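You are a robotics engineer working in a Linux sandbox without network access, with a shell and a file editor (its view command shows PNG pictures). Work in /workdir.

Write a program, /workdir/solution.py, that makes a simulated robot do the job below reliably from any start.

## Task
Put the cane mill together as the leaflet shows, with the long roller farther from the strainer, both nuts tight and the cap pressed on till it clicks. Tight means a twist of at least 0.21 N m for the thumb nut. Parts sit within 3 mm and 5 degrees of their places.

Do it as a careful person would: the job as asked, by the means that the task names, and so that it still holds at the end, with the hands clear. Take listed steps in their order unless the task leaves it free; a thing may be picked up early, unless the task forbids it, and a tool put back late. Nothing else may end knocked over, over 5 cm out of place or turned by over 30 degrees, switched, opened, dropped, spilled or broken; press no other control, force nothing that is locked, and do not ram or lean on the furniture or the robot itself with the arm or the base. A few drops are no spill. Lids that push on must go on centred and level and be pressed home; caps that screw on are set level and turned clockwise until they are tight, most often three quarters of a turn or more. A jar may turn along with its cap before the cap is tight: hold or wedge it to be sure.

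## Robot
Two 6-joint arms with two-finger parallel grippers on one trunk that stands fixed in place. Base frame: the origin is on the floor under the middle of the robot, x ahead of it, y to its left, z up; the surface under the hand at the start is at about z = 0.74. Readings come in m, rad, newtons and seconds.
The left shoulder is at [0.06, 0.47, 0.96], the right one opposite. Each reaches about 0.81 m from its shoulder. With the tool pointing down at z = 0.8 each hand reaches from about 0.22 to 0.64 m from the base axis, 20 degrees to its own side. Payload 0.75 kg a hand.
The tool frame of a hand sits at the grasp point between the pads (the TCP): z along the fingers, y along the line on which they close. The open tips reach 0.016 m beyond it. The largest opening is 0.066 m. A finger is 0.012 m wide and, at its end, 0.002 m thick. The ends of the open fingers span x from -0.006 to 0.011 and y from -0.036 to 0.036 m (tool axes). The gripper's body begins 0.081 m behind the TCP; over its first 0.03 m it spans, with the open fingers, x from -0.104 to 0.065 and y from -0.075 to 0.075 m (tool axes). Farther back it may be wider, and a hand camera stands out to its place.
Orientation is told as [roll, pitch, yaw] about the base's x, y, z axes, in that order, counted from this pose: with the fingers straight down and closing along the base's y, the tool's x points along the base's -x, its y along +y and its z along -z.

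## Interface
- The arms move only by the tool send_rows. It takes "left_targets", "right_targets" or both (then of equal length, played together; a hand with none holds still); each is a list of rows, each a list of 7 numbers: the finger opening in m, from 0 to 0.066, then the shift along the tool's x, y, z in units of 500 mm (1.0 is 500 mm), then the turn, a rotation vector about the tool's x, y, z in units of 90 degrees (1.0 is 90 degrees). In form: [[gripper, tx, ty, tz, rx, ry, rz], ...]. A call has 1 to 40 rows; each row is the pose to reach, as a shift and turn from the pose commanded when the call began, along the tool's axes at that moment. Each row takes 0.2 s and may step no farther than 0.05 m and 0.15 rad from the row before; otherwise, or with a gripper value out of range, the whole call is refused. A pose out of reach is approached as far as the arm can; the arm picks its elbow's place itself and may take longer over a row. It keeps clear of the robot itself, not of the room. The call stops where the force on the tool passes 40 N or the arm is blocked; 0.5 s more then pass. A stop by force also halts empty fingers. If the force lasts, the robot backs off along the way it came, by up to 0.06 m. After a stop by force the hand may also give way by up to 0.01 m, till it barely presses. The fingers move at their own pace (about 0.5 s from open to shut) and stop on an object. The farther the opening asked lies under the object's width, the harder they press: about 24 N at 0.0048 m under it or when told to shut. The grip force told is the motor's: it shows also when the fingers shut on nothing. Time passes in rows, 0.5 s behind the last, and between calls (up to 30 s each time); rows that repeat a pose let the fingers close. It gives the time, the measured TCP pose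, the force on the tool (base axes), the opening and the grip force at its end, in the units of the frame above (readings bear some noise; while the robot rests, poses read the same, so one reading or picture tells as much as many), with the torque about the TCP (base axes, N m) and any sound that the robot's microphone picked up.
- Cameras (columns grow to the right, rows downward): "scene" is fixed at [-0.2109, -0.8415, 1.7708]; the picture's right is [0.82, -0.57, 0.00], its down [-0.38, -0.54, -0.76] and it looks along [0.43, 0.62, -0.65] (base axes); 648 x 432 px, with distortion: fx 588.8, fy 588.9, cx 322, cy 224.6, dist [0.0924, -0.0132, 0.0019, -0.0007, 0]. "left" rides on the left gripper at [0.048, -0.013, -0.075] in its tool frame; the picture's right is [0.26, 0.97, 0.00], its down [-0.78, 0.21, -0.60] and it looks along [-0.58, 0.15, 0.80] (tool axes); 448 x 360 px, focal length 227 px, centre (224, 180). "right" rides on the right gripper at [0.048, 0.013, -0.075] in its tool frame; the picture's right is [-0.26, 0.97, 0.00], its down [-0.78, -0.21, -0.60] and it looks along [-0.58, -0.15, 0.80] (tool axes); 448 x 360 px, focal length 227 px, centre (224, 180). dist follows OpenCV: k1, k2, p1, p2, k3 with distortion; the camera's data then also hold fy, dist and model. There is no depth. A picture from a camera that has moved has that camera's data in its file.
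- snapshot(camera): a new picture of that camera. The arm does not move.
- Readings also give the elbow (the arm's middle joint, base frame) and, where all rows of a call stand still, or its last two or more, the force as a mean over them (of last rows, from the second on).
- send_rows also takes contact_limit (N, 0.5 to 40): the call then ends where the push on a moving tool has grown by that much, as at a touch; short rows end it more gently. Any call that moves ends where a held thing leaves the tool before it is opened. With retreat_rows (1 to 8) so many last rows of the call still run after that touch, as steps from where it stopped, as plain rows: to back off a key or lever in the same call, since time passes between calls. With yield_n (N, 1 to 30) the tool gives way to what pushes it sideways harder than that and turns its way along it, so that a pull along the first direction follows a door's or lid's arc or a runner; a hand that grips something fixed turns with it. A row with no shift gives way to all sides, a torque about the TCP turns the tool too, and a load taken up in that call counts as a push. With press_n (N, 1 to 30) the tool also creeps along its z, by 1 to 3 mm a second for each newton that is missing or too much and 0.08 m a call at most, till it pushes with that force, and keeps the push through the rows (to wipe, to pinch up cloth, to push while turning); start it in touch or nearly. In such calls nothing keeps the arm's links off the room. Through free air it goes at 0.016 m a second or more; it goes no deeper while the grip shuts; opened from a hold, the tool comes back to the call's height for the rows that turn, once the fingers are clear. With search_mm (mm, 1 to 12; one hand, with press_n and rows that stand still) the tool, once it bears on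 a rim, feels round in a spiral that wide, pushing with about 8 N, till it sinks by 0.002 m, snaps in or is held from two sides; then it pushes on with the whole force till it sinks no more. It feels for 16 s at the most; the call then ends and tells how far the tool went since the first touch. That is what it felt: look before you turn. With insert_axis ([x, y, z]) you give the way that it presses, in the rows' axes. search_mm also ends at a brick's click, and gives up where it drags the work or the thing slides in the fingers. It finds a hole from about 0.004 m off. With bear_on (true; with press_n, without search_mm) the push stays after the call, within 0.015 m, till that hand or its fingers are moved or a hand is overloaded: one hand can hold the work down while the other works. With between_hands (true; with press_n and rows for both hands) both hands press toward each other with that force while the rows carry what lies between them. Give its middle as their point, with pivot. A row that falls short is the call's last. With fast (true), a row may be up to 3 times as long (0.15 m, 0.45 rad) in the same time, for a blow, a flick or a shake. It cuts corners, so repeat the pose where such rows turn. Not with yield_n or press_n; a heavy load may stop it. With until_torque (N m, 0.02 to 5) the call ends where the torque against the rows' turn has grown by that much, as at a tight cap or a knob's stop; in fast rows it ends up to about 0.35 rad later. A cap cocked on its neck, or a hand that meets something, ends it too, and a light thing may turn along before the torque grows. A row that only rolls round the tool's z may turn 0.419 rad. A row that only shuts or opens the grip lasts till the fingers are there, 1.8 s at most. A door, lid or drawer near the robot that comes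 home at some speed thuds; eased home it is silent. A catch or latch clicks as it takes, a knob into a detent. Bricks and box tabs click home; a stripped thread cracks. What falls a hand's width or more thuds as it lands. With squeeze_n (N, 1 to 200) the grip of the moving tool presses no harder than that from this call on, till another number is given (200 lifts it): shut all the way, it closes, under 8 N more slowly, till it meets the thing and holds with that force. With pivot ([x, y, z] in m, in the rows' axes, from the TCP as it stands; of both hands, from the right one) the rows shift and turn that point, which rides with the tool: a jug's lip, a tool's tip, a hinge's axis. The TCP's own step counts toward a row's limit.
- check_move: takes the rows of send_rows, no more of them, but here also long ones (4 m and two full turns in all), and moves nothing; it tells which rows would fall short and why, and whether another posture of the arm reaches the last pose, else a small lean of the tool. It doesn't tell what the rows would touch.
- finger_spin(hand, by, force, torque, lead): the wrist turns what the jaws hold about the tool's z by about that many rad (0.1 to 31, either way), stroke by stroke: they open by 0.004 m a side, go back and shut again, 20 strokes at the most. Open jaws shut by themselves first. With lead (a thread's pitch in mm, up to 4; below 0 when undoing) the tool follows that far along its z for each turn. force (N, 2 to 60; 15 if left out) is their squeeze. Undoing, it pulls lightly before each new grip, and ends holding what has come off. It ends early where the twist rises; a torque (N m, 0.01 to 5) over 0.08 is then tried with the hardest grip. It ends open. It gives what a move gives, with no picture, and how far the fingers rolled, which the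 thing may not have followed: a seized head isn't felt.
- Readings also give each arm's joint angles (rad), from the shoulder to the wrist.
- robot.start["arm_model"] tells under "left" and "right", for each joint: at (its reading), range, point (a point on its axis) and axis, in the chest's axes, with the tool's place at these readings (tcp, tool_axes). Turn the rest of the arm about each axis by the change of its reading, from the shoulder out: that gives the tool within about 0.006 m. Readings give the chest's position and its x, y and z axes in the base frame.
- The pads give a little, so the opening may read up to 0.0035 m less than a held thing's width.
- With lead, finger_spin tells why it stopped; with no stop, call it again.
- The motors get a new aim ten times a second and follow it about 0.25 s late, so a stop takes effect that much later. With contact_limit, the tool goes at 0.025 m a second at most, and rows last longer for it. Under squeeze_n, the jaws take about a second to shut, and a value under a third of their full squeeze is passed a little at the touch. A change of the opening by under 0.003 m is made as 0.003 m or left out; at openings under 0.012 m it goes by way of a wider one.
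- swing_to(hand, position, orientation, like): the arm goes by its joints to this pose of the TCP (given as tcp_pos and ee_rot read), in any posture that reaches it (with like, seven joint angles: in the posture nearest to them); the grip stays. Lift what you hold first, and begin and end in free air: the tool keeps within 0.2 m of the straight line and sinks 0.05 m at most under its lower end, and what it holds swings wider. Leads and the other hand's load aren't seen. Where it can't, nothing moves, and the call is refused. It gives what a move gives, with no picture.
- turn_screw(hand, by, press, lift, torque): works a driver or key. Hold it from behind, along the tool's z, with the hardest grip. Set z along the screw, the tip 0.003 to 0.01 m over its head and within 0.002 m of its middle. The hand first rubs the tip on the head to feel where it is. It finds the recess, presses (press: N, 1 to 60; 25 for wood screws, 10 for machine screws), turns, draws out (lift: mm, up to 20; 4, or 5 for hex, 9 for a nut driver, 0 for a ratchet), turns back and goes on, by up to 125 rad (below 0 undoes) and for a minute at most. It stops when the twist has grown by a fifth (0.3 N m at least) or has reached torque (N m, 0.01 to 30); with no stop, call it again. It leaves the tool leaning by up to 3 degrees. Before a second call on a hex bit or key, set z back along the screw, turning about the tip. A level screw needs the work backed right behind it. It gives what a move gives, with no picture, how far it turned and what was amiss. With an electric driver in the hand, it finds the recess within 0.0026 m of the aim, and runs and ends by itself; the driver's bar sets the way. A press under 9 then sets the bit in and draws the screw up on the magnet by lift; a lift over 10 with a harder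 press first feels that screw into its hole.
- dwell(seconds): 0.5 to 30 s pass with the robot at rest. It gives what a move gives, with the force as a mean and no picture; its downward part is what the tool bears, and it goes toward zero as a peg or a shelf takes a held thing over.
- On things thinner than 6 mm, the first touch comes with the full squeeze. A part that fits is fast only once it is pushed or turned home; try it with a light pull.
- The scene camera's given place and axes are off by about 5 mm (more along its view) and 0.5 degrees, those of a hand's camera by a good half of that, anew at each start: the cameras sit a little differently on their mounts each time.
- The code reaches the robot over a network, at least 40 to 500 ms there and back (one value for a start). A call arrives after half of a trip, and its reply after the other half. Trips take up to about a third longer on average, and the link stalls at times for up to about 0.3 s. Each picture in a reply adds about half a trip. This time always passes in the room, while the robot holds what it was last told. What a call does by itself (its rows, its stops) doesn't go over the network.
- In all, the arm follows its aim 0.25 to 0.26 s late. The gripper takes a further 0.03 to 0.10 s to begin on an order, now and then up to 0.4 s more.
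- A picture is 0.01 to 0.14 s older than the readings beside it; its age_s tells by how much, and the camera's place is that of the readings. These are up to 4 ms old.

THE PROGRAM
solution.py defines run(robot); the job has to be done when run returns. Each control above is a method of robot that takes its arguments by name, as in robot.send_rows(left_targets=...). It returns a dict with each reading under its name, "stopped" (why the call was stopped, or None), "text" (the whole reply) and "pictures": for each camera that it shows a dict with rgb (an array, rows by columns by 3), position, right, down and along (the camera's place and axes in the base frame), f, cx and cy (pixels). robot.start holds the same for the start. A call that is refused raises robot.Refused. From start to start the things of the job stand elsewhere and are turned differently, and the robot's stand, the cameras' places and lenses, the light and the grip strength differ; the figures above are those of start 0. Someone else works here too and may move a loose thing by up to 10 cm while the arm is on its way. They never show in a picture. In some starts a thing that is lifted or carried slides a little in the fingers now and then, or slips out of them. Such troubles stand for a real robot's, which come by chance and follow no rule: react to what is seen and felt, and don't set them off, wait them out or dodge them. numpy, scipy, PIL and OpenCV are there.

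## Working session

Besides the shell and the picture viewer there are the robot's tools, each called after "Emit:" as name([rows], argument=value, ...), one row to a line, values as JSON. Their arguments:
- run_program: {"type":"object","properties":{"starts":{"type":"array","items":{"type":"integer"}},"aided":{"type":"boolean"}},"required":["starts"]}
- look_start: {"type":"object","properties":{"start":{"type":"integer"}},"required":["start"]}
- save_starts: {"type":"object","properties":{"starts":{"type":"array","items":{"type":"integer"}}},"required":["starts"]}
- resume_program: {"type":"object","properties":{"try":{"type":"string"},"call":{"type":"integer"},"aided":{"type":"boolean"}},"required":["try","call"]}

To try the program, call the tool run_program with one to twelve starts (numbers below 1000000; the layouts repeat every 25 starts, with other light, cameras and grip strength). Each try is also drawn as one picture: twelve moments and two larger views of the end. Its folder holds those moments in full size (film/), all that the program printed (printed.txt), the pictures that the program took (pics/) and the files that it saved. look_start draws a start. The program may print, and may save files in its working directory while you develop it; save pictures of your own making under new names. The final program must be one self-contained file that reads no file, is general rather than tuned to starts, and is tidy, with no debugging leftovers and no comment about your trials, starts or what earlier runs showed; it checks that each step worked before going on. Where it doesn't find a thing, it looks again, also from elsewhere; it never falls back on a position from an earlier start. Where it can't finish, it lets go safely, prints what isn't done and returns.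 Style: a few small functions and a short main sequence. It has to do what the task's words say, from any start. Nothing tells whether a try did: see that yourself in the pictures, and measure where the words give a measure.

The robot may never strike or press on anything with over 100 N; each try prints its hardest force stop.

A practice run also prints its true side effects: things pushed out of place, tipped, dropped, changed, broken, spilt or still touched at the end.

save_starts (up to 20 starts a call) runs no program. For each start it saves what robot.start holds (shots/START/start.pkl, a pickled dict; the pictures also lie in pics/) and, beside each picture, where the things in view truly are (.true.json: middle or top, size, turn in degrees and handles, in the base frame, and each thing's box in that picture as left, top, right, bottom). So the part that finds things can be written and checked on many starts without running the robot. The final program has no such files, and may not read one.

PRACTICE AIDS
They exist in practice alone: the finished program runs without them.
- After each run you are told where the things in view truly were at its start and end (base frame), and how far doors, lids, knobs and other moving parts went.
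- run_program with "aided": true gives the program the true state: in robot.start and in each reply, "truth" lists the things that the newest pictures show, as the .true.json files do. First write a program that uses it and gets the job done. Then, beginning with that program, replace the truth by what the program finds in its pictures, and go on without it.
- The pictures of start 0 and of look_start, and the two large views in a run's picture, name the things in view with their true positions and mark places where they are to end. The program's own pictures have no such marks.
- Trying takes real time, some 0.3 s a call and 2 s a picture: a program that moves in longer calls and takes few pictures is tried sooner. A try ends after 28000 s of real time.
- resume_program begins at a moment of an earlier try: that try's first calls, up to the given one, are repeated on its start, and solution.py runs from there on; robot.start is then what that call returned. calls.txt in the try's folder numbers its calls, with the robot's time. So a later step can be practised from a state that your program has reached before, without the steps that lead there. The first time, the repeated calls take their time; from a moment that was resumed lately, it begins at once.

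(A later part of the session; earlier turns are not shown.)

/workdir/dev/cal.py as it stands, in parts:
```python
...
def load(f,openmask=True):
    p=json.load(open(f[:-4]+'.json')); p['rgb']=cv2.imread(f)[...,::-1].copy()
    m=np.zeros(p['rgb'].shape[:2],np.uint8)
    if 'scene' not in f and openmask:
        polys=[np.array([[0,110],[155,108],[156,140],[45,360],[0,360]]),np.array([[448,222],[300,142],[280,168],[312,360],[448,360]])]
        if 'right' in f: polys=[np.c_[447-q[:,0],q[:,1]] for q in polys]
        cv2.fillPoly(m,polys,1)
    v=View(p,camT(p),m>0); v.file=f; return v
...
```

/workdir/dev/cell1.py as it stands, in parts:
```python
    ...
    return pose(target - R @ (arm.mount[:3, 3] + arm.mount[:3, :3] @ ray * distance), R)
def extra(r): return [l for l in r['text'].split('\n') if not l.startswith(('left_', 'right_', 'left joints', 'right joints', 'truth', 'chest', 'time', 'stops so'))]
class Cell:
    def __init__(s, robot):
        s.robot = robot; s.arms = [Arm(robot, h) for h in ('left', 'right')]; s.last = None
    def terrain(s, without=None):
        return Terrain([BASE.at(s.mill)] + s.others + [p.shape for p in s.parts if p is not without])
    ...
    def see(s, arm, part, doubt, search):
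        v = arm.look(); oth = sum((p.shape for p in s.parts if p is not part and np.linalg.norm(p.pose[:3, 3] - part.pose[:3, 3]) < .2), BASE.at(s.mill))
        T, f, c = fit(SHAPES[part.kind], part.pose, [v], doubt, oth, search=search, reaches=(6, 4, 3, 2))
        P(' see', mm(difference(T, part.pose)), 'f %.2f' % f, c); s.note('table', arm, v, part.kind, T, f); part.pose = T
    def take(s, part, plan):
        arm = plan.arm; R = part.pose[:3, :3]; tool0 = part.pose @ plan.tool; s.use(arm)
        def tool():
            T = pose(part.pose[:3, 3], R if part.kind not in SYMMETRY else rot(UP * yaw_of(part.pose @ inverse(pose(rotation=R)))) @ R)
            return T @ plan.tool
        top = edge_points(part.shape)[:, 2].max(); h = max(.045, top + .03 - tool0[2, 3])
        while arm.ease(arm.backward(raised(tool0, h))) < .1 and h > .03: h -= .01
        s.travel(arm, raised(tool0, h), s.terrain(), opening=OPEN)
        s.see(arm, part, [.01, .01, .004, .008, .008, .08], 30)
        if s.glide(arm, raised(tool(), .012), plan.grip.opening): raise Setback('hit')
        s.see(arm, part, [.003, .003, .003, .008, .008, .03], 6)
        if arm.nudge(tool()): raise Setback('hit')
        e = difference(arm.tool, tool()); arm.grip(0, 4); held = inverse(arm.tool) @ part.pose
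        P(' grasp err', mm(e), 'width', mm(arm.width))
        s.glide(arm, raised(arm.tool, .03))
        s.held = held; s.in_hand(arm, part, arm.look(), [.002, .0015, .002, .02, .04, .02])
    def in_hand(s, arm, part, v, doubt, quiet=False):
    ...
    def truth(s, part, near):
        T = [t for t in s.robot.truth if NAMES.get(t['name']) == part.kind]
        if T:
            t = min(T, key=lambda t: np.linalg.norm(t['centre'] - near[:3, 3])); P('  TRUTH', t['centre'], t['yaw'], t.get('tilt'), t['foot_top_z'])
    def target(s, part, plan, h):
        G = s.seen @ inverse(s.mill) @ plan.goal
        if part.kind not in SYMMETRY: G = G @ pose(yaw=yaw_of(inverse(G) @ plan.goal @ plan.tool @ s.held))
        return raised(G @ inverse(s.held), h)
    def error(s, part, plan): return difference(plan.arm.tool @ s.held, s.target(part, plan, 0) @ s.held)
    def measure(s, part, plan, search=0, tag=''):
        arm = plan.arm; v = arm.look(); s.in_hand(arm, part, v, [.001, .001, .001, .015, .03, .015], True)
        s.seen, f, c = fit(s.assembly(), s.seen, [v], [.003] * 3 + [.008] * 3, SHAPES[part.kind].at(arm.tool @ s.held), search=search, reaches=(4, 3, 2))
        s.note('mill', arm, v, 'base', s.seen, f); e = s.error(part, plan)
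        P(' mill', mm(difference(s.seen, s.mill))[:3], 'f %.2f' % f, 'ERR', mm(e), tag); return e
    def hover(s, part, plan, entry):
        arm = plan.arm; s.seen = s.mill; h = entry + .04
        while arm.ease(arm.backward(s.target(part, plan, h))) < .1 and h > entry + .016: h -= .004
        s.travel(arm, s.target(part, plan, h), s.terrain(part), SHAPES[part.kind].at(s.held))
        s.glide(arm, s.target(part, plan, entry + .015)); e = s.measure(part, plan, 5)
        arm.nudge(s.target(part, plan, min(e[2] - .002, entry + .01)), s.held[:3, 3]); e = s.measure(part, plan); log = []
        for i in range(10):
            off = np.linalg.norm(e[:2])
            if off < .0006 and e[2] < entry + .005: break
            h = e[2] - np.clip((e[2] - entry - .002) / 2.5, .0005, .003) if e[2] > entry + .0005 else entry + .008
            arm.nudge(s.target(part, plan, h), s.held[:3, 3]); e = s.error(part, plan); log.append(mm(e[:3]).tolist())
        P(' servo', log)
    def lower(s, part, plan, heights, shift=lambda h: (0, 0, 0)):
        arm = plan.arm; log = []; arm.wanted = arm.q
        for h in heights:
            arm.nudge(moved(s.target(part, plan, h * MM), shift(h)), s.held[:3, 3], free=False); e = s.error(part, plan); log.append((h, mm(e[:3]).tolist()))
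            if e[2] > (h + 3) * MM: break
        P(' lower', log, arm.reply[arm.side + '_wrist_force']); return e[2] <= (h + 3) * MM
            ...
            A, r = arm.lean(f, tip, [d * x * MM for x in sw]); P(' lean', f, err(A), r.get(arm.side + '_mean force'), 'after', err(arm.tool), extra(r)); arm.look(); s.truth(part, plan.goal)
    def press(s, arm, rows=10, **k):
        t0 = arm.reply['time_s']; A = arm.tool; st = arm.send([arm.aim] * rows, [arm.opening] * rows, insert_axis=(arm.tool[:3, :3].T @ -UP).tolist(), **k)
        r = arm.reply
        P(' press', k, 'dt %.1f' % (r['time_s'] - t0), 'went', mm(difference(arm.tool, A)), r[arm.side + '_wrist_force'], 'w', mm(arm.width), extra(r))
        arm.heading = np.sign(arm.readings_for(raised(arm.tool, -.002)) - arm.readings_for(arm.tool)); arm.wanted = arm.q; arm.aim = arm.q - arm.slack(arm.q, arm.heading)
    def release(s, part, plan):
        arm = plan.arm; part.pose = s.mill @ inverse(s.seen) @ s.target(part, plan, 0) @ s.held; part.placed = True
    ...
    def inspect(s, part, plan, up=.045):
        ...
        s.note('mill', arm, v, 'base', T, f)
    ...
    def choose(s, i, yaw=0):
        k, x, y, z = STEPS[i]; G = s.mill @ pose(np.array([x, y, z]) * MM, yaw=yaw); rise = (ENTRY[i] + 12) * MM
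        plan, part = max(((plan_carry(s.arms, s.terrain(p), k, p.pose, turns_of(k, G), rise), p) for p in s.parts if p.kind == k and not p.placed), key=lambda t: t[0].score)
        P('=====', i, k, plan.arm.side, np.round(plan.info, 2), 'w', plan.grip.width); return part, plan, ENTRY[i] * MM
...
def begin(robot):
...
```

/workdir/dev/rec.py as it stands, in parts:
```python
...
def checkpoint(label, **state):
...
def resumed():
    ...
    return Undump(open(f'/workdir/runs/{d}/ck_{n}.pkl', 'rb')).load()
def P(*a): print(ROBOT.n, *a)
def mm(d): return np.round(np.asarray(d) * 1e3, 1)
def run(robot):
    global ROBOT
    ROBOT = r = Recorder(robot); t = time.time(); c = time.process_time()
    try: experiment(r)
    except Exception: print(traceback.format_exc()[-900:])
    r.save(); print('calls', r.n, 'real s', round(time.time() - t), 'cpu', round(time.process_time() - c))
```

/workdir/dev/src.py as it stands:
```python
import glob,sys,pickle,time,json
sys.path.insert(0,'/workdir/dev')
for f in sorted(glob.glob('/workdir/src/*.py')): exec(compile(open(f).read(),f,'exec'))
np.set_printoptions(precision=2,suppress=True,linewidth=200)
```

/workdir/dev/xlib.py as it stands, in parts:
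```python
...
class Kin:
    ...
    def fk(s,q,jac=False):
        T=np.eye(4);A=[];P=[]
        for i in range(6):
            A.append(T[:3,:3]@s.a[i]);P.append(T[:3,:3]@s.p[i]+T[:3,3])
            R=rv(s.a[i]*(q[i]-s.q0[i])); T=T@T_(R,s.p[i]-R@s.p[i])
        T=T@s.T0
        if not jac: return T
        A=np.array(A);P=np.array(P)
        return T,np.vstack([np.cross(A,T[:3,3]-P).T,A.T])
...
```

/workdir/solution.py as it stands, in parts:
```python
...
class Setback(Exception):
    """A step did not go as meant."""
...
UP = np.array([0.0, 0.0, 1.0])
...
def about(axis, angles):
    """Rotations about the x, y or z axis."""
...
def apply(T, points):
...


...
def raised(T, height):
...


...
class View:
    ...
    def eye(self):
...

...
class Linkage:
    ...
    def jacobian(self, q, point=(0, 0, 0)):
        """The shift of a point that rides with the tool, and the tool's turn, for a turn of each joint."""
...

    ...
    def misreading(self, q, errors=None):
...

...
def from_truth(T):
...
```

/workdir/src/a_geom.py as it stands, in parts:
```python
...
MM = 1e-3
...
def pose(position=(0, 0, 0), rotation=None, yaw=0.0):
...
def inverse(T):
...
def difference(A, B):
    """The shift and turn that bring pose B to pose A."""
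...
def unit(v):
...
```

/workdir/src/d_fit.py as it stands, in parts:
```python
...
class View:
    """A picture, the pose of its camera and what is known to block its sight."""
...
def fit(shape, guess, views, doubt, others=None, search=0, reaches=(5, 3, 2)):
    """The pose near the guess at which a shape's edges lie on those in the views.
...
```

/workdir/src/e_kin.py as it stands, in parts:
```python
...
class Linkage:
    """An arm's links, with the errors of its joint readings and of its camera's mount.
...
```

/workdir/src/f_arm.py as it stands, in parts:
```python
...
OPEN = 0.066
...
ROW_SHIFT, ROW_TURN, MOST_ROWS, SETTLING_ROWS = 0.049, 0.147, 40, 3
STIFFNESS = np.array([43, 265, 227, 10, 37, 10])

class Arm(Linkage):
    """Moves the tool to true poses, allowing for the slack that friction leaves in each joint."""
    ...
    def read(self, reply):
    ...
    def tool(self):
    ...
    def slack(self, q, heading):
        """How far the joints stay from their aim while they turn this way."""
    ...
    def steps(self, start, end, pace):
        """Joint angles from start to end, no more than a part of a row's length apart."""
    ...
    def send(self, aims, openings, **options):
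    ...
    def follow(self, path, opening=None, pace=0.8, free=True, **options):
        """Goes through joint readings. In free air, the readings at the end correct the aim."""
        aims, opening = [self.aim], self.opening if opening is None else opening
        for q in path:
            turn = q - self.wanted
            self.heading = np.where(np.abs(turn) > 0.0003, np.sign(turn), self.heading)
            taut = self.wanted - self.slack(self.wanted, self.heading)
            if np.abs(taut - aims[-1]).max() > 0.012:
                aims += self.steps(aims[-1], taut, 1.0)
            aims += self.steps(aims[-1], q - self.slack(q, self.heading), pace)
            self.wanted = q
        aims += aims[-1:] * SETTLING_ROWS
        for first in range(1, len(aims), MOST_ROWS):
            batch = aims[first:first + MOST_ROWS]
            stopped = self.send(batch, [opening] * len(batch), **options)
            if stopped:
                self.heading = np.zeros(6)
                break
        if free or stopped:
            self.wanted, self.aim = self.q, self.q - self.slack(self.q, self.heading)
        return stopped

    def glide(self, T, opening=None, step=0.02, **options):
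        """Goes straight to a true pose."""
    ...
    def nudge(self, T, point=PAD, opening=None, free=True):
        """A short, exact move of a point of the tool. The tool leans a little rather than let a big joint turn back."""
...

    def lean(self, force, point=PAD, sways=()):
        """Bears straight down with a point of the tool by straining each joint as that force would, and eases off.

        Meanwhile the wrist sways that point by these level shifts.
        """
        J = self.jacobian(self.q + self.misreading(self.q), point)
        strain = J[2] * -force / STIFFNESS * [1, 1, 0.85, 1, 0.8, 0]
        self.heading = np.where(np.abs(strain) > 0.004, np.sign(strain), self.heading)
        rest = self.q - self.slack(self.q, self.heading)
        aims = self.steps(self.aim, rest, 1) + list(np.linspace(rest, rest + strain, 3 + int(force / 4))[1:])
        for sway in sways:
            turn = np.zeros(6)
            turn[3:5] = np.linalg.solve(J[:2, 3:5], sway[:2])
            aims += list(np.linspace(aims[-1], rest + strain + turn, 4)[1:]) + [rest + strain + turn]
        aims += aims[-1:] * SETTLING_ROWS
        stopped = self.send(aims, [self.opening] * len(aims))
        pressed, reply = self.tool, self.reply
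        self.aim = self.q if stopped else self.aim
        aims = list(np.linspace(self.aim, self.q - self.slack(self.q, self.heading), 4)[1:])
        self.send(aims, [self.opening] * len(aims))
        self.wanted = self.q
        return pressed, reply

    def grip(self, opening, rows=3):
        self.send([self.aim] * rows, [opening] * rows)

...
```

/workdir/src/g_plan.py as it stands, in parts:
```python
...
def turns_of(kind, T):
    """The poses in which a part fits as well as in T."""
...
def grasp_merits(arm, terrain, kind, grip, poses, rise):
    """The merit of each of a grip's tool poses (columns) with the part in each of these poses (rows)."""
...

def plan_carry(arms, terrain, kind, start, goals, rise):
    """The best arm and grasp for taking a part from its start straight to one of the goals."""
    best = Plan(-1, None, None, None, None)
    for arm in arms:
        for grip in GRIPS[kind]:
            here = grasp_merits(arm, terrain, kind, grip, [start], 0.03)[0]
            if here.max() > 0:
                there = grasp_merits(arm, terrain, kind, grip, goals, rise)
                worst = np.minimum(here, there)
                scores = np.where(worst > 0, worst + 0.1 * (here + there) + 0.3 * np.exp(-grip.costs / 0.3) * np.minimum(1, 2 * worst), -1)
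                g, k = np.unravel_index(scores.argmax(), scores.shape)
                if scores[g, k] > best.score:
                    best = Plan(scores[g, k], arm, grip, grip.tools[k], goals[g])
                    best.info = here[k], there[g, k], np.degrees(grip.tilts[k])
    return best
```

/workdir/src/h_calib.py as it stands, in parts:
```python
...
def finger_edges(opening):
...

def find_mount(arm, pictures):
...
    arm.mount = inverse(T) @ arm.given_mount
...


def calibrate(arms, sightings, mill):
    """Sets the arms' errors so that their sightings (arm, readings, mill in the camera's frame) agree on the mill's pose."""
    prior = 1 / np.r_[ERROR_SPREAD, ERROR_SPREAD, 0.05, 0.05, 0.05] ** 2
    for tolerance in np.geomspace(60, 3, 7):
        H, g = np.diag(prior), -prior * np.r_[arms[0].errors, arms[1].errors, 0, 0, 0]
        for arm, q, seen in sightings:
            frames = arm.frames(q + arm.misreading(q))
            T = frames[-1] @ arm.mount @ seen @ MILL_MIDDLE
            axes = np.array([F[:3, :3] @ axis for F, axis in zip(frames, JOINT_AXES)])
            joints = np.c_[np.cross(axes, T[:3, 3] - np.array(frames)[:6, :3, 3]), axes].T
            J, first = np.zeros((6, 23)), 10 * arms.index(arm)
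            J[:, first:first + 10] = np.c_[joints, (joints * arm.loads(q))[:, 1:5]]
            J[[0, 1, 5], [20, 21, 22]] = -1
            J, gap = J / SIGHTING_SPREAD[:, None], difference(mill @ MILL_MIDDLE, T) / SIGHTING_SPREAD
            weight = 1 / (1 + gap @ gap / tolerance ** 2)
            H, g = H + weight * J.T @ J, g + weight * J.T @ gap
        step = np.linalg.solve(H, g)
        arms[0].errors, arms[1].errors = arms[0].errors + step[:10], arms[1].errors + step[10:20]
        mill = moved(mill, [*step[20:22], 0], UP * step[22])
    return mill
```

View /workdir/v/a.png

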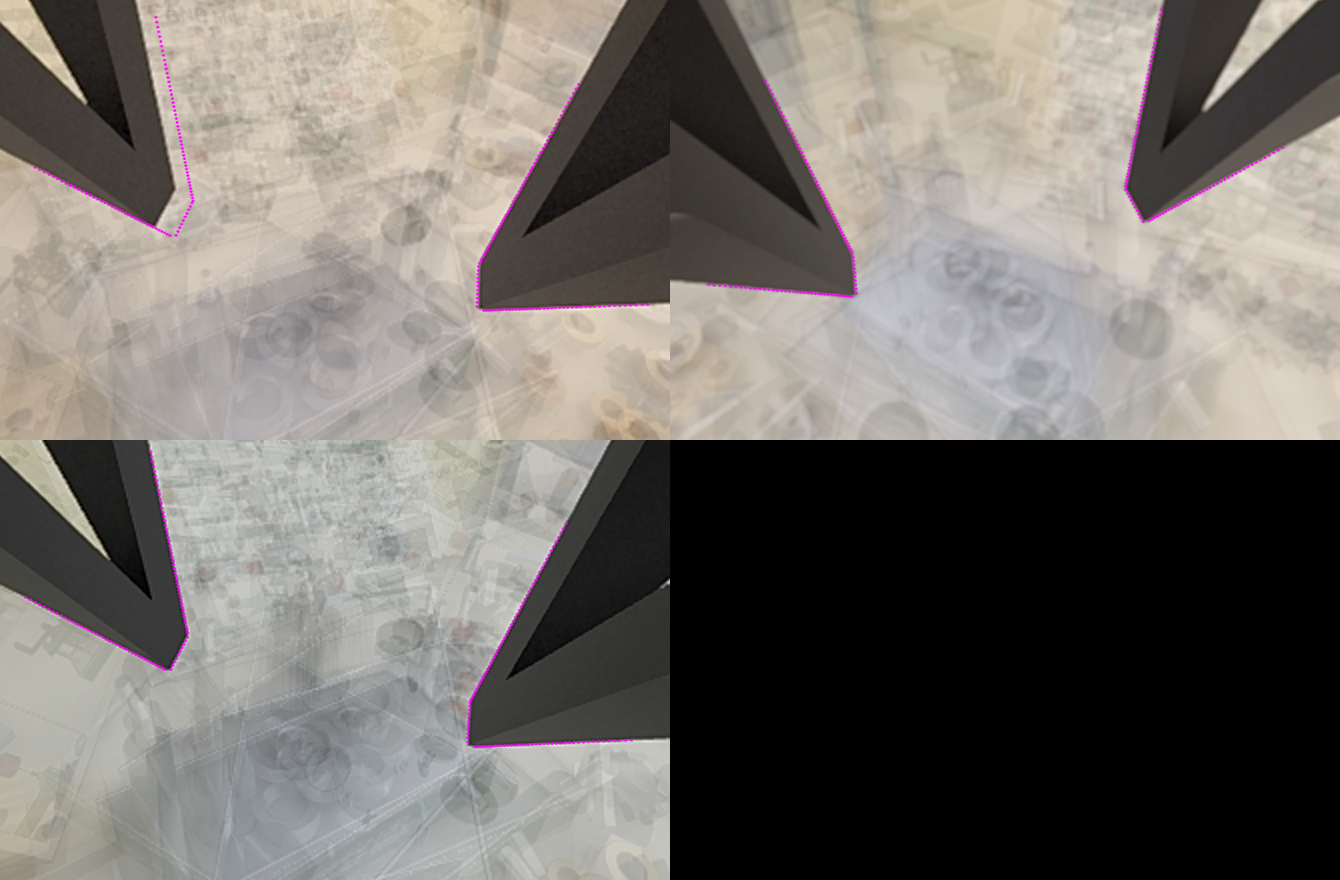

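```bash
cd /workdir && python - <<'E'
s=open('src/h_calib.py').read()
a=s.index('def find_mount'); b=s.index('def calibrate')
s=s[:a]+'''def find_mount(arm, pictures):
    """Places the hand's camera by where it sees the open fingers; the pictures' mean blurs all else."""
    view = View({**pictures[0], "rgb": np.mean([picture["rgb"] for picture in pictures], 0)}, arm.given_mount)
    edges, doubt = finger_edges(OPEN), [0.003] * 3 + [0.004] * 3
    fits = [fit(edges, pose(unit(view.eye) * depth), [view], doubt, search=20, reaches=(6, 4, 2)) for depth in np.arange(-9, 10, 3) * MM]
    T, found, _ = fit(edges, max(fits, key=lambda result: result[1])[0], [view], doubt, reaches=(2,))
    arm.mount = inverse(T) @ arm.given_mount
    return found


'''+s[b:]
open('src/h_calib.py','w').write(s)
E
cat > dev/fm2.py <<'E'
exec(open('/workdir/dev/src.py').read())
np.set_printoptions(precision=1)
D=[]
for s in range(40):
    st=pickle.load(open(f'/workdir/shots/{s}/start.pkl','rb')); o=[]
    for h in('left','right'):
        K=Linkage(st,h); f=find_mount(K,[st['pictures'][h]]); d=difference(K.mount,K.given_mount)*1e3; D.append(np.r_[d,f])
D=np.array(D); print(D.mean(0),D.std(0),np.abs(D).max(0)); print(np.sort(D[:,6])[:10]*100)
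for run,h in (('014_start1','left'),('014_start1','right'),('014_start2','left'),('014_start2','right'),('014_start0','left'),('014_start0','right')):
    st=pickle.load(open(f'/workdir/shots/{run[-1]}/start.pkl','rb')); K=Linkage(st,h); ps=[]
    for f in sorted(glob.glob(f'/workdir/runs/{run}/pics/*_{h}.png'))[1:8]:
        p=json.load(open(f[:-4]+'.json')); p['rgb']=cv2.imread(f)[...,::-1].copy(); ps.append(p)
    f=find_mount(K,ps); print(run,h,difference(K.mount,K.given_mount)*1e3,round(f,2),D[2*int(run[-1])+(h=='right')])
E
python dev/fm2.py
```

```text
[ 0.3 -0.2 -0.7 -0.2 -0.8  0.1  0.9] [2.5 1.7 2.7 1.9 1.3 3.4 0. ] [9.6 4.3 8.  5.9 3.2 7.5 0.9]
[86.1 88.8 88.8 89.  89.1 89.4 89.6 89.8 89.8 89.8]
014_start1 left [-4.8  1.4  6.1  2.2 -2.9 -0.2] 0.94 [-4.8  1.4  6.   2.5 -2.7 -0.9  0.9]
014_start1 right [ 0.5  2.1 -2.8  0.1 -2.9  3.7] 0.93 [ 0.4  2.  -2.8 -1.1 -2.2  3.7  0.9]
014_start2 left [-1.9 -0.  -0.9 -1.6  1.6 -0.3] 0.94 [-1.9 -0.1 -1.1 -1.9  1.3 -1.1  0.9]
014_start2 right [ 1.2  0.7 -1.1  0.1  0.2  1.9] 0.93 [ 1.2  0.8 -1.1  0.4  0.   2.5  0.9]
014_start0 left [ 1.7  0.   1.4 -0.2  0.5 -2. ] 0.93 [ 1.7 -0.1  1.4 -0.4  0.7 -2.6  0.9]
014_start0 right [ 1.7  0.7 -0.6  1.2  0.9 -0.4] 0.94 [ 1.7  0.7 -0.6  1.2  1.3 -0.7  0.9]
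```

```bash
cd /workdir && sed -i 's/np.arange(-9, 10, 3)/np.arange(-15, 16, 3)/; s/edges, doubt = finger_edges(OPEN), \[0.003\]/edges, doubt = finger_edges(OPEN), [0.005]/' src/h_calib.py; cd dev; python fine.py 014 0 right 41 56; python fine.py 014 2 right 41 53;  python fine.py 014 1 left 74 85
```

```text
 41  dc  138.3  595.2 -999.0 -500.4  561.5  999.0 | dq  137.4  562.0 -999.0 -513.1  560.5  999.0 | e    1.3  -11.6    7.4    1.0   -1.8   -0.4 | creep 0.0
 42  dc   -7.9   26.6   55.7   10.0  -70.3  -10.2 | dq   -8.0   34.1   26.1   11.0  -54.9   -7.3 | e    1.2   -4.0  -22.2    2.0   13.6    2.5 | creep 9.6
 44  dc    7.7   50.3 -105.9  -14.5   88.4   13.4 | dq    2.8   44.0  -79.1  -14.4   76.1    8.4 | e   -3.7  -10.4    4.6    2.1    1.3   -2.4 | creep 4.8
 46  dc    2.2   24.0  -38.4   -0.9   23.5    3.5 | dq    3.2   26.3  -43.5   -1.6   25.0    4.3 | e   -2.8   -8.1   -0.5    1.4    2.8   -1.6 | creep 0.0
 47  dc   -0.1    2.4    0.0   -0.6    1.2    1.8 | dq    0.4    3.7   -1.8    0.7    1.3   -1.0 | e   -2.3   -6.8   -2.4    2.7    2.8   -4.5 | creep 0.0
 48  dc   -4.1    1.4    0.1   -1.4    0.1    2.8 | dq    0.2    5.2   -9.4   -0.6    8.2    6.2 | e    1.9   -3.0  -11.8    3.5   11.0   -1.0 | creep 0.0
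 49  dc   -0.6    1.2   -0.0   -0.9   -6.3   -7.9 | dq   -0.2   -0.4    0.9   -1.7   -2.8    0.5 | e    2.3   -4.6  -10.9    2.7   14.5    7.3 | creep 0.0
 50  dc   -0.4   11.3    0.1    3.7   -6.2   -4.4 | dq   -1.9   10.1   -6.6    4.6   -8.6  -13.6 | e    0.9   -5.8  -17.5    3.6   12.1   -1.9 | creep 8.9
 52  dc    0.0    0.0    0.0    0.0    0.0    0.0 | dq    0.5   -7.4   16.1   -0.4  -12.2    1.7 | e    1.3  -13.2   -1.5    3.2   -0.1   -0.2 | creep 0.0
 53  dc    5.5  -47.0  -59.7   -4.6   67.2   10.8 | dq    0.7   -2.8  -44.4   -5.7   62.5    2.3 | e   -3.4   30.9   13.9    2.1   -4.7   -8.7 | creep 0.0
 54  dc    0.9   49.0    1.1    6.7  -25.0    2.6 | dq    2.3   18.5  -33.8    6.8    0.5    9.2 | e   -2.0    0.4  -21.0    2.3   20.8   -2.2 | creep 0.0
 55  dc   -5.1    9.2   -0.0   -6.1    8.4  -10.3 | dq    0.1   -1.3   16.6   -7.9   -9.6    0.4 | e    3.2  -10.1   -4.4    0.5    2.7    8.5 | creep 0.0
 56  dc   -1.6   10.5    0.3    7.6  -12.1   -7.3 | dq   -2.3   14.0  -17.0    5.1    3.8  -13.4 | e    2.4   -6.6  -21.8   -2.0   18.6    2.4 | creep 12.8
 41  dc -266.9  426.8 -999.0  729.5  227.1 -999.0 | dq -266.0  404.4 -999.0  738.7  243.8 -999.0 | e    0.5    2.8   -9.0    2.6    9.4    0.6 | creep 0.0
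 42  dc    0.4   18.9   63.7  -12.4  -76.4   19.1 | dq   -0.6   26.6   37.5  -10.6  -63.6    9.4 | e   -0.5   10.6  -35.2    4.4   22.2   -9.1 | creep 9.6
 44  dc    6.6    1.7    5.2   -8.0   -6.6    8.7 | dq    3.6    0.9    5.4   -2.1   -4.8    4.7 | e   -3.6    9.8  -35.1   10.4   24.0  -13.0 | creep 3.4
 46  dc   -0.1    2.5    7.1  -10.5   -9.5    9.7 | dq    0.2   -2.6   18.4  -16.2  -20.4   12.5 | e   -3.3    4.7  -23.8    4.7   13.1  -10.2 | creep 0.0
 47  dc    0.0    1.3    4.1    5.1   -4.2    1.9 | dq    1.1   -0.8   14.8    0.5  -10.4    7.5 | e   -2.3    2.6  -13.1    0.1    6.9   -4.6 | creep 0.0
 48  dc   -4.8    0.7    2.7   -3.8  -10.3   -6.3 | dq   -0.6    5.7   -6.6    1.8    2.4   -1.9 | e    1.9    7.6  -22.3    5.6   19.7   -0.2 | creep 0.0
 49  dc   -0.4    0.7    2.2   -2.3   -8.0   -0.2 | dq   -1.3   -0.9    3.9   -7.2  -10.7   -1.6 | e    1.0    6.0  -20.6    0.7   17.0   -1.7 | creep 0.0
 50  dc    4.5    0.1    0.4    7.5    6.7    6.3 | dq    1.4    0.8   -1.1   10.8    7.6    3.3 | e   -2.1    6.7  -22.1    3.9   17.8   -4.6 | creep 0.0
 51  dc   -4.1    0.9    2.5   -9.4  -14.8   -5.4 | dq    0.1    1.1   -2.7   -7.0   -3.6   -3.3 | e    2.1    6.8  -27.2    6.3   29.1   -2.4 | creep 0.0
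 52  dc   -0.7    3.4    9.1   -1.5  -14.0    9.7 | dq   -2.4   -1.9   22.0   -2.3  -31.6    5.2 | e    0.3    1.5  -14.4    5.5   11.4   -6.9 | creep 0.0
 53  dc   -0.1    3.2    8.6   -3.2  -14.6    4.2 | dq   -0.3    4.4   -5.1   -1.7   -3.9    0.1 | e    0.1    2.8  -28.1    7.1   22.2  -11.0 | creep 6.0
 74  dc -245.0  538.6 -999.0  771.0  271.6 -999.0 | dq -235.2  513.7 -999.0  771.1  284.0 -999.0 | e    2.5    2.9   -9.7   -0.6   12.6   -3.8 | creep 0.0
 75  dc    0.2   34.4   41.2   -3.9  -65.3    6.9 | dq   -1.1   40.6   12.9   -5.9  -54.3    8.7 | e    1.2    9.1  -38.1   -2.6   23.6   -2.0 | creep 7.6
 77  dc    4.7    2.5    7.5    7.3   15.9  -11.2 | dq   -0.5   -0.5   24.4    8.0    1.0  -13.5 | e   -4.0    6.1  -21.2   -2.0    8.6   -4.2 | creep 6.5
 79  dc   -4.4    1.4    5.1    0.2  -19.6    8.7 | dq    1.2    0.5    6.3   -3.0   -4.6    7.7 | e    1.6    5.2  -20.0   -5.2   23.6   -5.3 | creep 0.0
 80  dc   -0.8    1.2    3.3    3.6  -13.2   -8.4 | dq   -0.1    0.4    1.0    4.1  -15.3    0.1 | e    2.4    4.4  -22.4   -4.7   21.6    3.2 | creep 0.0
 81  dc   -0.7    0.5    1.3   -3.1    9.4   -3.5 | dq   -2.1    0.2    8.2    1.6   -4.0  -12.8 | e    0.9    4.1  -15.4    0.0    8.1   -6.1 | creep 0.0
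 82  dc    5.0    0.5    1.0   -2.0   -8.2   13.8 | dq    1.0   -0.6    3.1   -4.6   -4.0   12.9 | e   -3.1    2.9  -13.2   -2.6   12.3   -7.1 | creep 0.0
 83  dc    0.5    0.4    1.2    5.3   -2.2   -8.8 | dq    1.9    1.4   -2.0   -0.7    2.5   -0.8 | e   -1.7    4.0  -16.4   -8.5   17.0    0.9 | creep 0.0
 84  dc   -5.0    3.1    9.4    3.6  -16.2   -3.6 | dq   -1.3    2.8   -3.2    7.5  -10.6   -2.9 | e    2.0    3.6  -28.9   -4.7   22.6    1.6 | creep 8.6
```

```bash
cd /workdir
cat > build.py <<'E'
import sys,glob
args=[a for a in sys.argv[1:] if a!='--final']
text=''.join(open(f).read() for f in sorted(glob.glob('/workdir/src/*.py')))
if '--final' in sys.argv: text=''.join(l for l in text.splitlines(True) if not l.rstrip().endswith('# dbg'))
for n in args: text+='\n\n'+open(f'/workdir/dev/{n}.py').read()
compile(text,'solution.py','exec')
open('/workdir/solution.py','w').write(text)
E
python - <<'E'
s=open('src/f_arm.py').read()
a=s.index('    def lean('); b=s.index('    def grip(')
s=s[:a]+'''    def swayed(self, aim, point, shifts):
        """The aim changed so that the wrist shifts a point of the tool by each of these level shifts."""
        J = self.jacobian(self.q + self.misreading(self.q), point)[:2, 3:5]
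        aims = np.tile(aim, (len(shifts), 1))
        aims[:, 3:5] += np.asarray(shifts)[:, :2] @ J @ np.linalg.inv(J.T @ J + 0.001 * np.eye(2))
        return list(aims)

    def wiggle(self, size, point):
        """Rubs a point of the tool about, quickly along the arm and slowly across it, where the arm is softer."""
        phase, outward = np.linspace(0, 2 * np.pi, 33)[1:, None], about(2, self.q[0])
        shifts = (size + 0.001) * np.sin(8 * phase) * outward[:, 0] + 2 * size * np.sin(phase) * outward[:, 1]
        aims = self.swayed(self.aim, point, shifts) + [self.aim] * SETTLING_ROWS
        return self.send(aims, [self.opening] * len(aims))

    def lean(self, force, point, sways=()):
        """Bears straight down with a point of the tool by straining each joint as that force would, and eases off.

        Meanwhile the wrist sways that point by these level shifts. Gives the tool's pose under the load.
        """
        strain = self.jacobian(self.q + self.misreading(self.q), point)[2] * -force / STIFFNESS * STRAIN_SHARES
        self.heading = np.where(np.abs(strain) > 0.004, np.sign(strain), self.heading)
        rest = self.q - self.slack(self.q, self.heading)
        aims = self.steps(self.aim, rest, 1) + list(np.linspace(rest, rest + strain, 3 + int(force / 4))[1:])
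        for aim in self.swayed(aims[-1], point, sways) if len(sways) else []:
            aims += list(np.linspace(aims[-1], aim, 4)[1:]) + [aim]
        aims += aims[-1:] * SETTLING_ROWS
        stopped = self.send(aims, [self.opening] * len(aims))
        pressed = self.tool
        P('  lean', force, self.reply.get(self.side + '_mean force'), extra(self.reply))  # dbg
        self.aim = self.q if stopped else self.aim
        aims = list(np.linspace(self.aim, self.q - self.slack(self.q, self.heading), 4)[1:])
        self.send(aims, [self.opening] * len(aims))
        self.wanted = self.q
        return pressed

    def relax(self):
        """Takes the pose that the tool has come to as the one wanted."""
        self.wanted, self.aim = self.q, self.q - self.slack(self.q, self.heading)

'''+s[b:]
s=s.replace('''            self.wanted, self.aim = self.q, self.q - self.slack(self.q, self.heading)
        return stopped''','''            self.relax()
        return stopped''')
s=s.replace("STIFFNESS = np.array([43, 265, 227, 10, 37, 10])","STIFFNESS, STRAIN_SHARES = np.array([43, 265, 227, 10, 37, 10]), np.array([1, 1, 0.85, 1, 0.6, 0])")
open('src/f_arm.py','w').write(s)
s=open('dev/rec.py').read()
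s=s.replace("def mm(d)","def extra(r): return [l for l in r['text'].split('\\n') if not l.startswith(('left_', 'right_', 'left joints', 'right joints', 'truth', 'chest', 'time', 'stops so'))] or ''\ndef mm(d)")
open('dev/rec.py','w').write(s)
s=open('dev/cell1.py').read()
s=s.replace('''def extra(r): return [l for l in r['text'].split('\\n') if not l.startswith(('left_', 'right_', 'left joints', 'right joints', 'truth', 'chest', 'time', 'stops so'))]\n''','')
s=s.replace("s.arms = [Arm(robot, h) for h in ('left', 'right')]; s.last = None","s.arms = [Arm(robot, h) for h in ('left', 'right')]; s.last = None\n        for a in s.arms: find_mount(a, [robot.start['pictures'][a.side]])")
a=s.index('    def lower('); b=s.index('    def press(')
s=s[:a]+'''    def lower(s, part, plan, heights, yaw=0):
        arm = plan.arm; log = []; arm.wanted = arm.q; foot = s.held[:3, 3]
        for h in heights:
            arm.nudge(s.target(part, plan, h * MM), foot, free=False); e = s.error(part, plan); log.append((h, mm(e[:3]).tolist()))
            for size in (1.2, 2.2):
                if e[2] > (h + 2.5) * MM: arm.wiggle(size * MM, foot); e = s.error(part, plan); log.append(('wig', mm(e[:3]).tolist()))
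            if e[2] > (h + 2.5) * MM: break
        P(' lower', log); return e[2] <= (h + 2.5) * MM
    def push(s, part, plan, top, width, forces):
        arm = plan.arm; G = s.seen @ inverse(s.mill) @ part.pose; R = arm.tool[:3, :3]
        corners = np.array([[8.6, 0, 16], [-1.2, 0, 16]]) * MM; z = corners @ R[2]; w = np.exp(-(z - z.min()) / .001); tip = w @ corners / w.sum()
        T = pose(apply(G, [0, 0, top * MM]) - R @ tip, R); d = unit(np.cross(R[:, 1], UP)); d *= np.sign(d @ (T[:3, 3] - arm.shoulder))
        err = lambda A: mm((apply(A, tip) - apply(T, tip)) @ np.c_[d, np.cross(UP, d), UP])
        s.glide(arm, raised(T, .018)); arm.nudge(raised(T, .011), tip, width * MM); arm.nudge(raised(T, .007), tip); arm.nudge(raised(T, .002), tip)
        P(' touch', err(arm.tool))
        for f, *sw in forces:
            A = arm.lean(f, tip, [d * x * MM for x in sw]); P(' leant', err(A)); s.truth(part, plan.goal)
'''+s[b:]
s=s.replace("for i in range(10):\n            off","for i in range(6):\n            off")
s=s.replace("turns_of(k, G), rise)","turns_of(k, G), rise, dict(bush=.005).get(k, .001))")
s=s.replace("        s.glide(arm, raised(arm.tool, .03))\n","        if abs(arm.width - plan.grip.width) > .004: raise Setback('missed')\n        s.glide(arm, raised(arm.tool, .03))\n")
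s=s.replace("        P(' see', mm(difference(T, part.pose)), 'f %.2f' % f, c);","""        if f < .4:
            t = min((t for t in from_truth(s.robot.truth)[1] if t[0] == part.kind), key=lambda t: np.linalg.norm(t[1][:3, 3] - part.pose[:3, 3])); part.pose = t[1]; P('MOVED', f); raise Setback('moved')
        P(' see', mm(difference(T, part.pose)), 'f %.2f' % f, c);""")
s=s.replace("e = s.error(part, plan)\n        P(' mill',","e = s.error(part, plan)\n        if search or tag: P(' mill',")
open('dev/cell1.py','w').write(s)
s=open('src/g_plan.py').read()
s=s.replace("def plan_carry(arms, terrain, kind, start, goals, rise):","def plan_carry(arms, terrain, kind, start, goals, rise, drop=0.0):")
s=s.replace("grasp_merits(arm, terrain, kind, grip, goals, rise)","grasp_merits(arm, terrain, kind, grip, raised(np.array(goals), drop), rise - drop)")
open('src/g_plan.py','w').write(s)
E
cat > dev/x7.py <<'E'
def fetch(c, i, yaw=0):
    for attempt in range(3):
        part, plan, entry = c.choose(i, yaw)
        try: c.take(part, plan); return part, plan, entry
        except Setback as e: P('setback', e); c.glide(plan.arm, raised(plan.arm.tool, .04), OPEN)
def experiment(robot):
    st = resumed(); c, first = (st['c'], st['i']) if st else (begin(robot), 0)
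    for i in range(first, 9):
        checkpoint('step', c=c, i=i)
        part, plan, entry = fetch(c, i); c.hover(part, plan, entry); arm = plan.arm; k = part.kind
        checkpoint('hover', c=c, i=i, part=part, plan=plan)
        hs = dict(bush=[6], strainer=[7, 2], guide=[10, 2], bridge=[60, 50, 40, 32, 27, 19, 12, 3]).get(k, [12, 7, 2])
        if i in (7, 8): hs = [62, 50, 35, 24, 14, 6] if i == 7 else [35, 24, 14, 6]
        ok = c.lower(part, plan, hs); e = c.measure(part, plan, tag='end'); c.truth(part, plan.goal)
        if not ok: checkpoint('stuck', c=c, i=i, part=part, plan=plan)
        if not ok and k not in ('bush', 'guide'): return
        c.release(part, plan)
        if k == 'bush': c.push(part, plan, 19, 21, [(13, 9, -2, 6)])
        c.inspect(part, plan, .1 if 'roller' in k else .035 if i < 6 else .07)
    checkpoint('step', c=c, i=9)
E
python build.py rec world cell1 x7
```

```text
(no output)
```

Emit:
run_program(starts=[0,1], aided=true)

```text
start 0: the program ran to its end; ended at 95 s after 45 calls; force stops 0; side effects: cm bush0 is still touched; picture: runs/016_start0/film.png
truly, at the start (base frame, m): bronze bush middle [0.279, 0.368, 0.75], turned 166.0 degrees; bronze bush middle [0.26, 0.181, 0.75], turned 149.0 degrees; bronze bush middle [0.309, 0.099, 0.75], turned -133.0 degrees; bronze bush middle [0.314, -0.17, 0.75], turned 37.0 degrees; juice strainer middle [0.602, 0.102, 0.76], turned 83.0 degrees; feed guide middle [0.264, -0.047, 0.78], turned -53.0 degrees; long roller middle [0.364, 0.448, 0.818], turned 58.0 degrees; mill gear middle [0.473, -0.22, 0.751], turned 153.0 degrees; short roller middle [0.476, 0.466, 0.804], turned -76.0 degrees; mill gear middle [0.312, -0.312, 0.751], turned -151.0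 degrees; mill bridge middle [0.447, 0.295, 0.745], turned -90.0 degrees; mill crank middle [0.483, -0.418, 0.769], turned -38.0 degrees; thumb nut middle [0.35, 0.249, 0.748], turned -100.0 degrees; thumb nut middle [0.598, -0.006, 0.748], turned -81.0 degrees; shaft cap middle [0.482, -0.304, 0.748], turned 124.0 degrees; cane mill base middle [0.452, 0.0, 0.82], turned -90.0 degrees
truly, at the end (base frame, m): bronze bush middle [0.47, 0.028, 0.814], turned 89.0 degrees; bronze bush middle [0.26, 0.181, 0.75], turned 149.0 degrees; bronze bush middle [0.309, 0.099, 0.75], turned -133.0 degrees; bronze bush middle [0.314, -0.17, 0.75], turned 37.0 degrees; juice strainer middle [0.602, 0.102, 0.76], turned 83.0 degrees; feed guide middle [0.264, -0.047, 0.78], turned -53.0 degrees; long roller middle [0.364, 0.448, 0.818], turned 58.0 degrees; mill gear middle [0.473, -0.22, 0.751], turned 153.0 degrees; short roller middle [0.476, 0.466, 0.804], turned -76.0 degrees; mill gear middle [0.312, -0.312, 0.751], turned -151.0 degrees; mill bridge middle [0.447, 0.295, 0.745], turned -90.0 degrees; mill crank middle [0.483, -0.418, 0.769], turned -38.0 degrees; thumb nut middle [0.35, 0.249, 0.748], turned -100.0 degrees; thumb nut middle [0.598, -0.006, 0.748], turned -81.0 degrees; shaft cap middle [0.482, -0.304, 0.748], turned 124.0 degrees; cane mill base middle [0.452, 0.0, 0.82], turned -90.0 degrees
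32 mill [472.5  -1.9] -0.1 res [0.7 0.4 0.7 2.7 3.8 2. ] found 0.68
32 #ck step
32 ===== 0 bush left [ 1.   0.7 28. ] w 0.0315
34  see [ 5.2  1.9 -0.5  0.3  0.3  6.2] f 0.62 153
36  see [ 0.2 -1.5  1.3 -0.1 -1.7  1.8] f 0.66 165
38  grasp err [ 0.7  0.4  0.1 -2.3 -1.4  3.1] width 30.2
40  hand [ 0.5 -0.8 -0.9 11.1 -7.  -5.3] f 0.66 132 w 30.2
43  hand [ -0.1  -0.    0.6  -1.3 -28.1   1. ] f 0.62 132 w 30.2
43  mill [ 2.1 -0.1  1.4] f 0.63 ERR [ -1.4   1.6  20.6  10.5 -12.1  -0. ] 
Traceback (most recent call last):
  File "solution.py", line 888, in run
    try: experiment(r)
         ~~~~~~~~~~^^^
  File "solution.py", line 1083, in experiment
    part, plan, entry = fetch(c, i); c.hover(part, plan, entry); arm = plan.arm; k = part.kind
                                     ~~~~~~~^^^^^^^^^^^^^^^^^^^
  File "solution.py", line 1027, in hover
    off = np.linalg.norm(e[:2])
                         ~^^^^
TypeError: 'NoneType' object is not subscriptable

calls 45 real s 68 cpu 6

start 1: the program ran to its end; ended at 82 s after 45 calls; force stops 0; side effects: cm bush0 is still touched; picture: runs/016_start1/film.png
truly, at the start (base frame, m): bronze bush middle [0.405, -0.154, 0.75], turned -21.0 degrees; bronze bush middle [0.348, 0.16, 0.75], turned -15.0 degrees; bronze bush middle [0.349, -0.108, 0.75], turned -161.0 degrees; bronze bush middle [0.349, -0.165, 0.75], turned -8.0 degrees; juice strainer middle [0.337, -0.023, 0.76], turned -158.0 degrees; feed guide middle [0.355, 0.055, 0.78], turned 176.0 degrees; long roller middle [0.412, 0.306, 0.818], turned -33.0 degrees; mill gear middle [0.662, -0.142, 0.751], turned 153.0 degrees; short roller middle [0.634, 0.138, 0.804], turned -169.0 degrees; mill gear middle [0.659, -0.27, 0.751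], turned 125.0 degrees; mill bridge middle [0.421, 0.437, 0.745], turned 162.0 degrees; mill crank middle [0.331, -0.307, 0.769], turned -68.0 degrees; thumb nut middle [0.408, 0.224, 0.748], turned 14.0 degrees; thumb nut middle [0.581, -0.351, 0.748], turned -102.0 degrees; shaft cap middle [0.525, -0.296, 0.748], turned 61.0 degrees; cane mill base middle [0.502, 0.0, 0.82], turned -90.0 degrees
truly, at the end (base frame, m): bronze bush middle [0.518, 0.026, 0.818], turned 14.0 degrees; bronze bush middle [0.349, -0.108, 0.75], turned -161.0 degrees; bronze bush middle [0.349, -0.165, 0.75], turned -8.0 degrees; feed guide middle [0.355, 0.055, 0.78], turned 176.0 degrees; mill gear middle [0.662, -0.142, 0.751], turned 153.0 degrees; short roller middle [0.634, 0.138, 0.804], turned -169.0 degrees; mill gear middle [0.659, -0.27, 0.751], turned 125.0 degrees; mill bridge middle [0.421, 0.437, 0.745], turned 162.0 degrees; mill crank middle [0.331, -0.307, 0.769], turned -68.0 degrees; thumb nut middle [0.408, 0.224, 0.748], turned 14.0 degrees; thumb nut middle [0.581, -0.351, 0.748], turned -102.0 degrees; cane mill base middle [0.502, 0.0, 0.82], turned -90.0 degrees; roller holder middle [0.58, 0.275, 0.752], turned -90.0 degrees; leaflet middle [0.83, -0.116, 0.873], turned -87.0 degrees
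32 mill [520.7  -4.8] -16.3 res [0.6 0.7 0.7 4.1 3.8 2.5] found 0.7
32 #ck step
32 ===== 0 bush right [ 1.   0.6 35. ] w 0.0315
34  see [-0.9 -4.1  0.6 -2.5 -3.3 -1.8] f 0.60 152
36  see [ 0.7 -0.5 -0.2 -2.5 -7.7  2. ] f 0.62 155
38  grasp err [-0.9 -0.9 -0.8 -3.7 -3.3  7. ] width 30.2
40  hand [ -1.1  -1.5   1.6   0.9 -25.3  -1.1] f 0.65 123 w 30.2
43  mill [ 0.6 -0.3  1.2] f 0.65 ERR [ 1.1  0.2 25.1 -3.  -0.8  2. ] 
Traceback (most recent call last):
  File "solution.py", line 888, in run
    try: experiment(r)
         ~~~~~~~~~~^^^
  File "solution.py", line 1083, in experiment
    part, plan, entry = fetch(c, i); c.hover(part, plan, entry); arm = plan.arm; k = part.kind
                                     ~~~~~~~^^^^^^^^^^^^^^^^^^^
  File "solution.py", line 1027, in hover
    off = np.linalg.norm(e[:2])
                         ~^^^^
TypeError: 'NoneType' object is not subscriptable

calls 45 real s 61 cpu 6
```

```bash
cd /workdir && python - <<'E'
s=open('dev/cell1.py').read()
s=s.replace("mm(e), tag); return e","mm(e), tag)\n        return e")
open('dev/cell1.py','w').write(s)
s=open('dev/rec.py').read()
s=s.replace("def P(*a): print(ROBOT.n, *a)","def P(*a): print(ROBOT.n, *a, file=open('dbg.txt', 'a'))")
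s=s.replace("except Exception: print(traceback.format_exc()[-900:])","except Exception: print(traceback.format_exc()[-500:]); P(traceback.format_exc())")
open('dev/rec.py','w').write(s)
E
python build.py rec world cell1 x7
```

```text
(no output)
```

Emit:
run_program(starts=[0,1], aided=true)

```text
start 0: the program ran to its end; ended at 292 s after 140 calls; force stops 0; side effects: cm drive is still touched; picture: runs/017_start0/film.png
truly, at the start (base frame, m): bronze bush middle [0.279, 0.368, 0.75], turned 166.0 degrees; bronze bush middle [0.26, 0.181, 0.75], turned 149.0 degrees; bronze bush middle [0.309, 0.099, 0.75], turned -133.0 degrees; bronze bush middle [0.314, -0.17, 0.75], turned 37.0 degrees; juice strainer middle [0.602, 0.102, 0.76], turned 83.0 degrees; feed guide middle [0.264, -0.047, 0.78], turned -53.0 degrees; long roller middle [0.364, 0.448, 0.818], turned 58.0 degrees; mill gear middle [0.473, -0.22, 0.751], turned 153.0 degrees; short roller middle [0.476, 0.466, 0.804], turned -76.0 degrees; mill gear middle [0.312, -0.312, 0.751], turned -151.0 degrees; mill bridge middle [0.447, 0.295, 0.745], turned -90.0 degrees; mill crank middle [0.483, -0.418, 0.769], turned -38.0 degrees; thumb nut middle [0.35, 0.249, 0.748], turned -100.0 degrees; thumb nut middle [0.598, -0.006, 0.748], turned -81.0 degrees; shaft cap middle [0.482, -0.304, 0.748], turned 124.0 degrees; cane mill base middle [0.452, 0.0, 0.82], turned -90.0 degrees
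truly, at the end (base frame, m): bronze bush middle [0.47, 0.026, 0.797], turned 90.0 degrees; bronze bush middle [0.47, -0.027, 0.797], turned 15.0 degrees; bronze bush middle [0.309, 0.099, 0.75], turned -133.0 degrees; bronze bush middle [0.314, -0.17, 0.75], turned 37.0 degrees; feed guide middle [0.264, -0.047, 0.78], turned -53.0 degrees; long roller middle [0.476, 0.025, 0.884], turned 0.0 degrees; mill gear middle [0.473, -0.22, 0.751], turned 153.0 degrees; short roller middle [0.476, 0.466, 0.804], turned -76.0 degrees; mill gear middle [0.312, -0.312, 0.751], turned -151.0 degrees; mill bridge middle [0.447, 0.295, 0.745], turned -90.0 degrees; mill crank middle [0.483, -0.418, 0.769], turned -38.0 degrees; thumb nut middle [0.35, 0.249, 0.748], turned -100.0 degrees; thumb nut middle [0.598, -0.006, 0.748], turned -81.0 degrees; shaft cap middle [0.482, -0.304, 0.748], turned 124.0 degrees; cane mill base middle [0.452, 0.0, 0.82], turned -90.0 degrees; roller holder middle [0.53, 0.275, 0.752], turned -90.0 degrees
calls 140 real s 265 cpu 9

start 1: the program ran to its end; ended at 275 s after 146 calls; force stops 0; side effects: cm idle is still touched; picture: runs/017_start1/film.png
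truly, at the start (base frame, m): bronze bush middle [0.405, -0.154, 0.75], turned -21.0 degrees; bronze bush middle [0.348, 0.16, 0.75], turned -15.0 degrees; bronze bush middle [0.349, -0.108, 0.75], turned -161.0 degrees; bronze bush middle [0.349, -0.165, 0.75], turned -8.0 degrees; juice strainer middle [0.337, -0.023, 0.76], turned -158.0 degrees; feed guide middle [0.355, 0.055, 0.78], turned 176.0 degrees; long roller middle [0.412, 0.306, 0.818], turned -33.0 degrees; mill gear middle [0.662, -0.142, 0.751], turned 153.0 degrees; short roller middle [0.634, 0.138, 0.804], turned -169.0 degrees; mill gear middle [0.659, -0.27, 0.751], turned 125.0 degrees; mill bridge middle [0.421, 0.437, 0.745], turned 162.0 degrees; mill crank middle [0.331, -0.307, 0.769], turned -68.0 degrees; thumb nut middle [0.408, 0.224, 0.748], turned 14.0 degrees; thumb nut middle [0.581, -0.351, 0.748], turned -102.0 degrees; shaft cap middle [0.525, -0.296, 0.748], turned 61.0 degrees; cane mill base middle [0.502, 0.0, 0.82], turned -90.0 degrees
truly, at the end (base frame, m): bronze bush middle [0.52, -0.028, 0.797], turned 15.0 degrees; bronze bush middle [0.349, -0.108, 0.75], turned -161.0 degrees; bronze bush middle [0.349, -0.165, 0.75], turned -8.0 degrees; juice strainer middle [0.474, -0.072, 0.792], turned 15.0 degrees; long roller middle [0.521, 0.027, 0.868], turned 28.0 degrees; mill gear middle [0.662, -0.142, 0.751], turned 153.0 degrees; short roller middle [0.627, 0.142, 0.804], turned -168.0 degrees; mill gear middle [0.659, -0.27, 0.751], turned 125.0 degrees; mill bridge middle [0.421, 0.437, 0.745], turned 162.0 degrees; mill crank middle [0.331, -0.307, 0.769], turned -68.0 degrees; thumb nut middle [0.408, 0.224, 0.748], turned 14.0 degrees; thumb nut middle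 [0.581, -0.351, 0.748], turned -102.0 degrees; shaft cap middle [0.525, -0.296, 0.748], turned 61.0 degrees; roller holder middle [0.58, 0.275, 0.752], turned -90.0 degrees; cane mill base middle [0.502, 0.0, 0.82], turned -90.0 degrees; leaflet middle [0.83, -0.116, 0.873], turned -87.0 degrees
an.arm; k = part.kind
                                     ~~~~~~~^^^^^^^^^^^^^^^^^^^
  File "solution.py", line 1024, in hover
    s.travel(arm, s.target(part, plan, h), s.terrain(part), SHAPES[part.kind].at(s.held))
    ~~~~~~~~^^^^^^^^^^^^^^^^^^^^^^^^^^^^^^^^^^^^^^^^^^^^^^^^^^^^^^^^^^^^^^^^^^^^^^^^^^^^^
  File "solution.py", line 939, in travel
    if st: P('travel stopped', st); raise Setback('blocked')
                                    ^^^^^^^^^^^^^^^^^^^^^^^^
<run_path>.Setback: blocked

calls 146 real s 251 cpu 11
```

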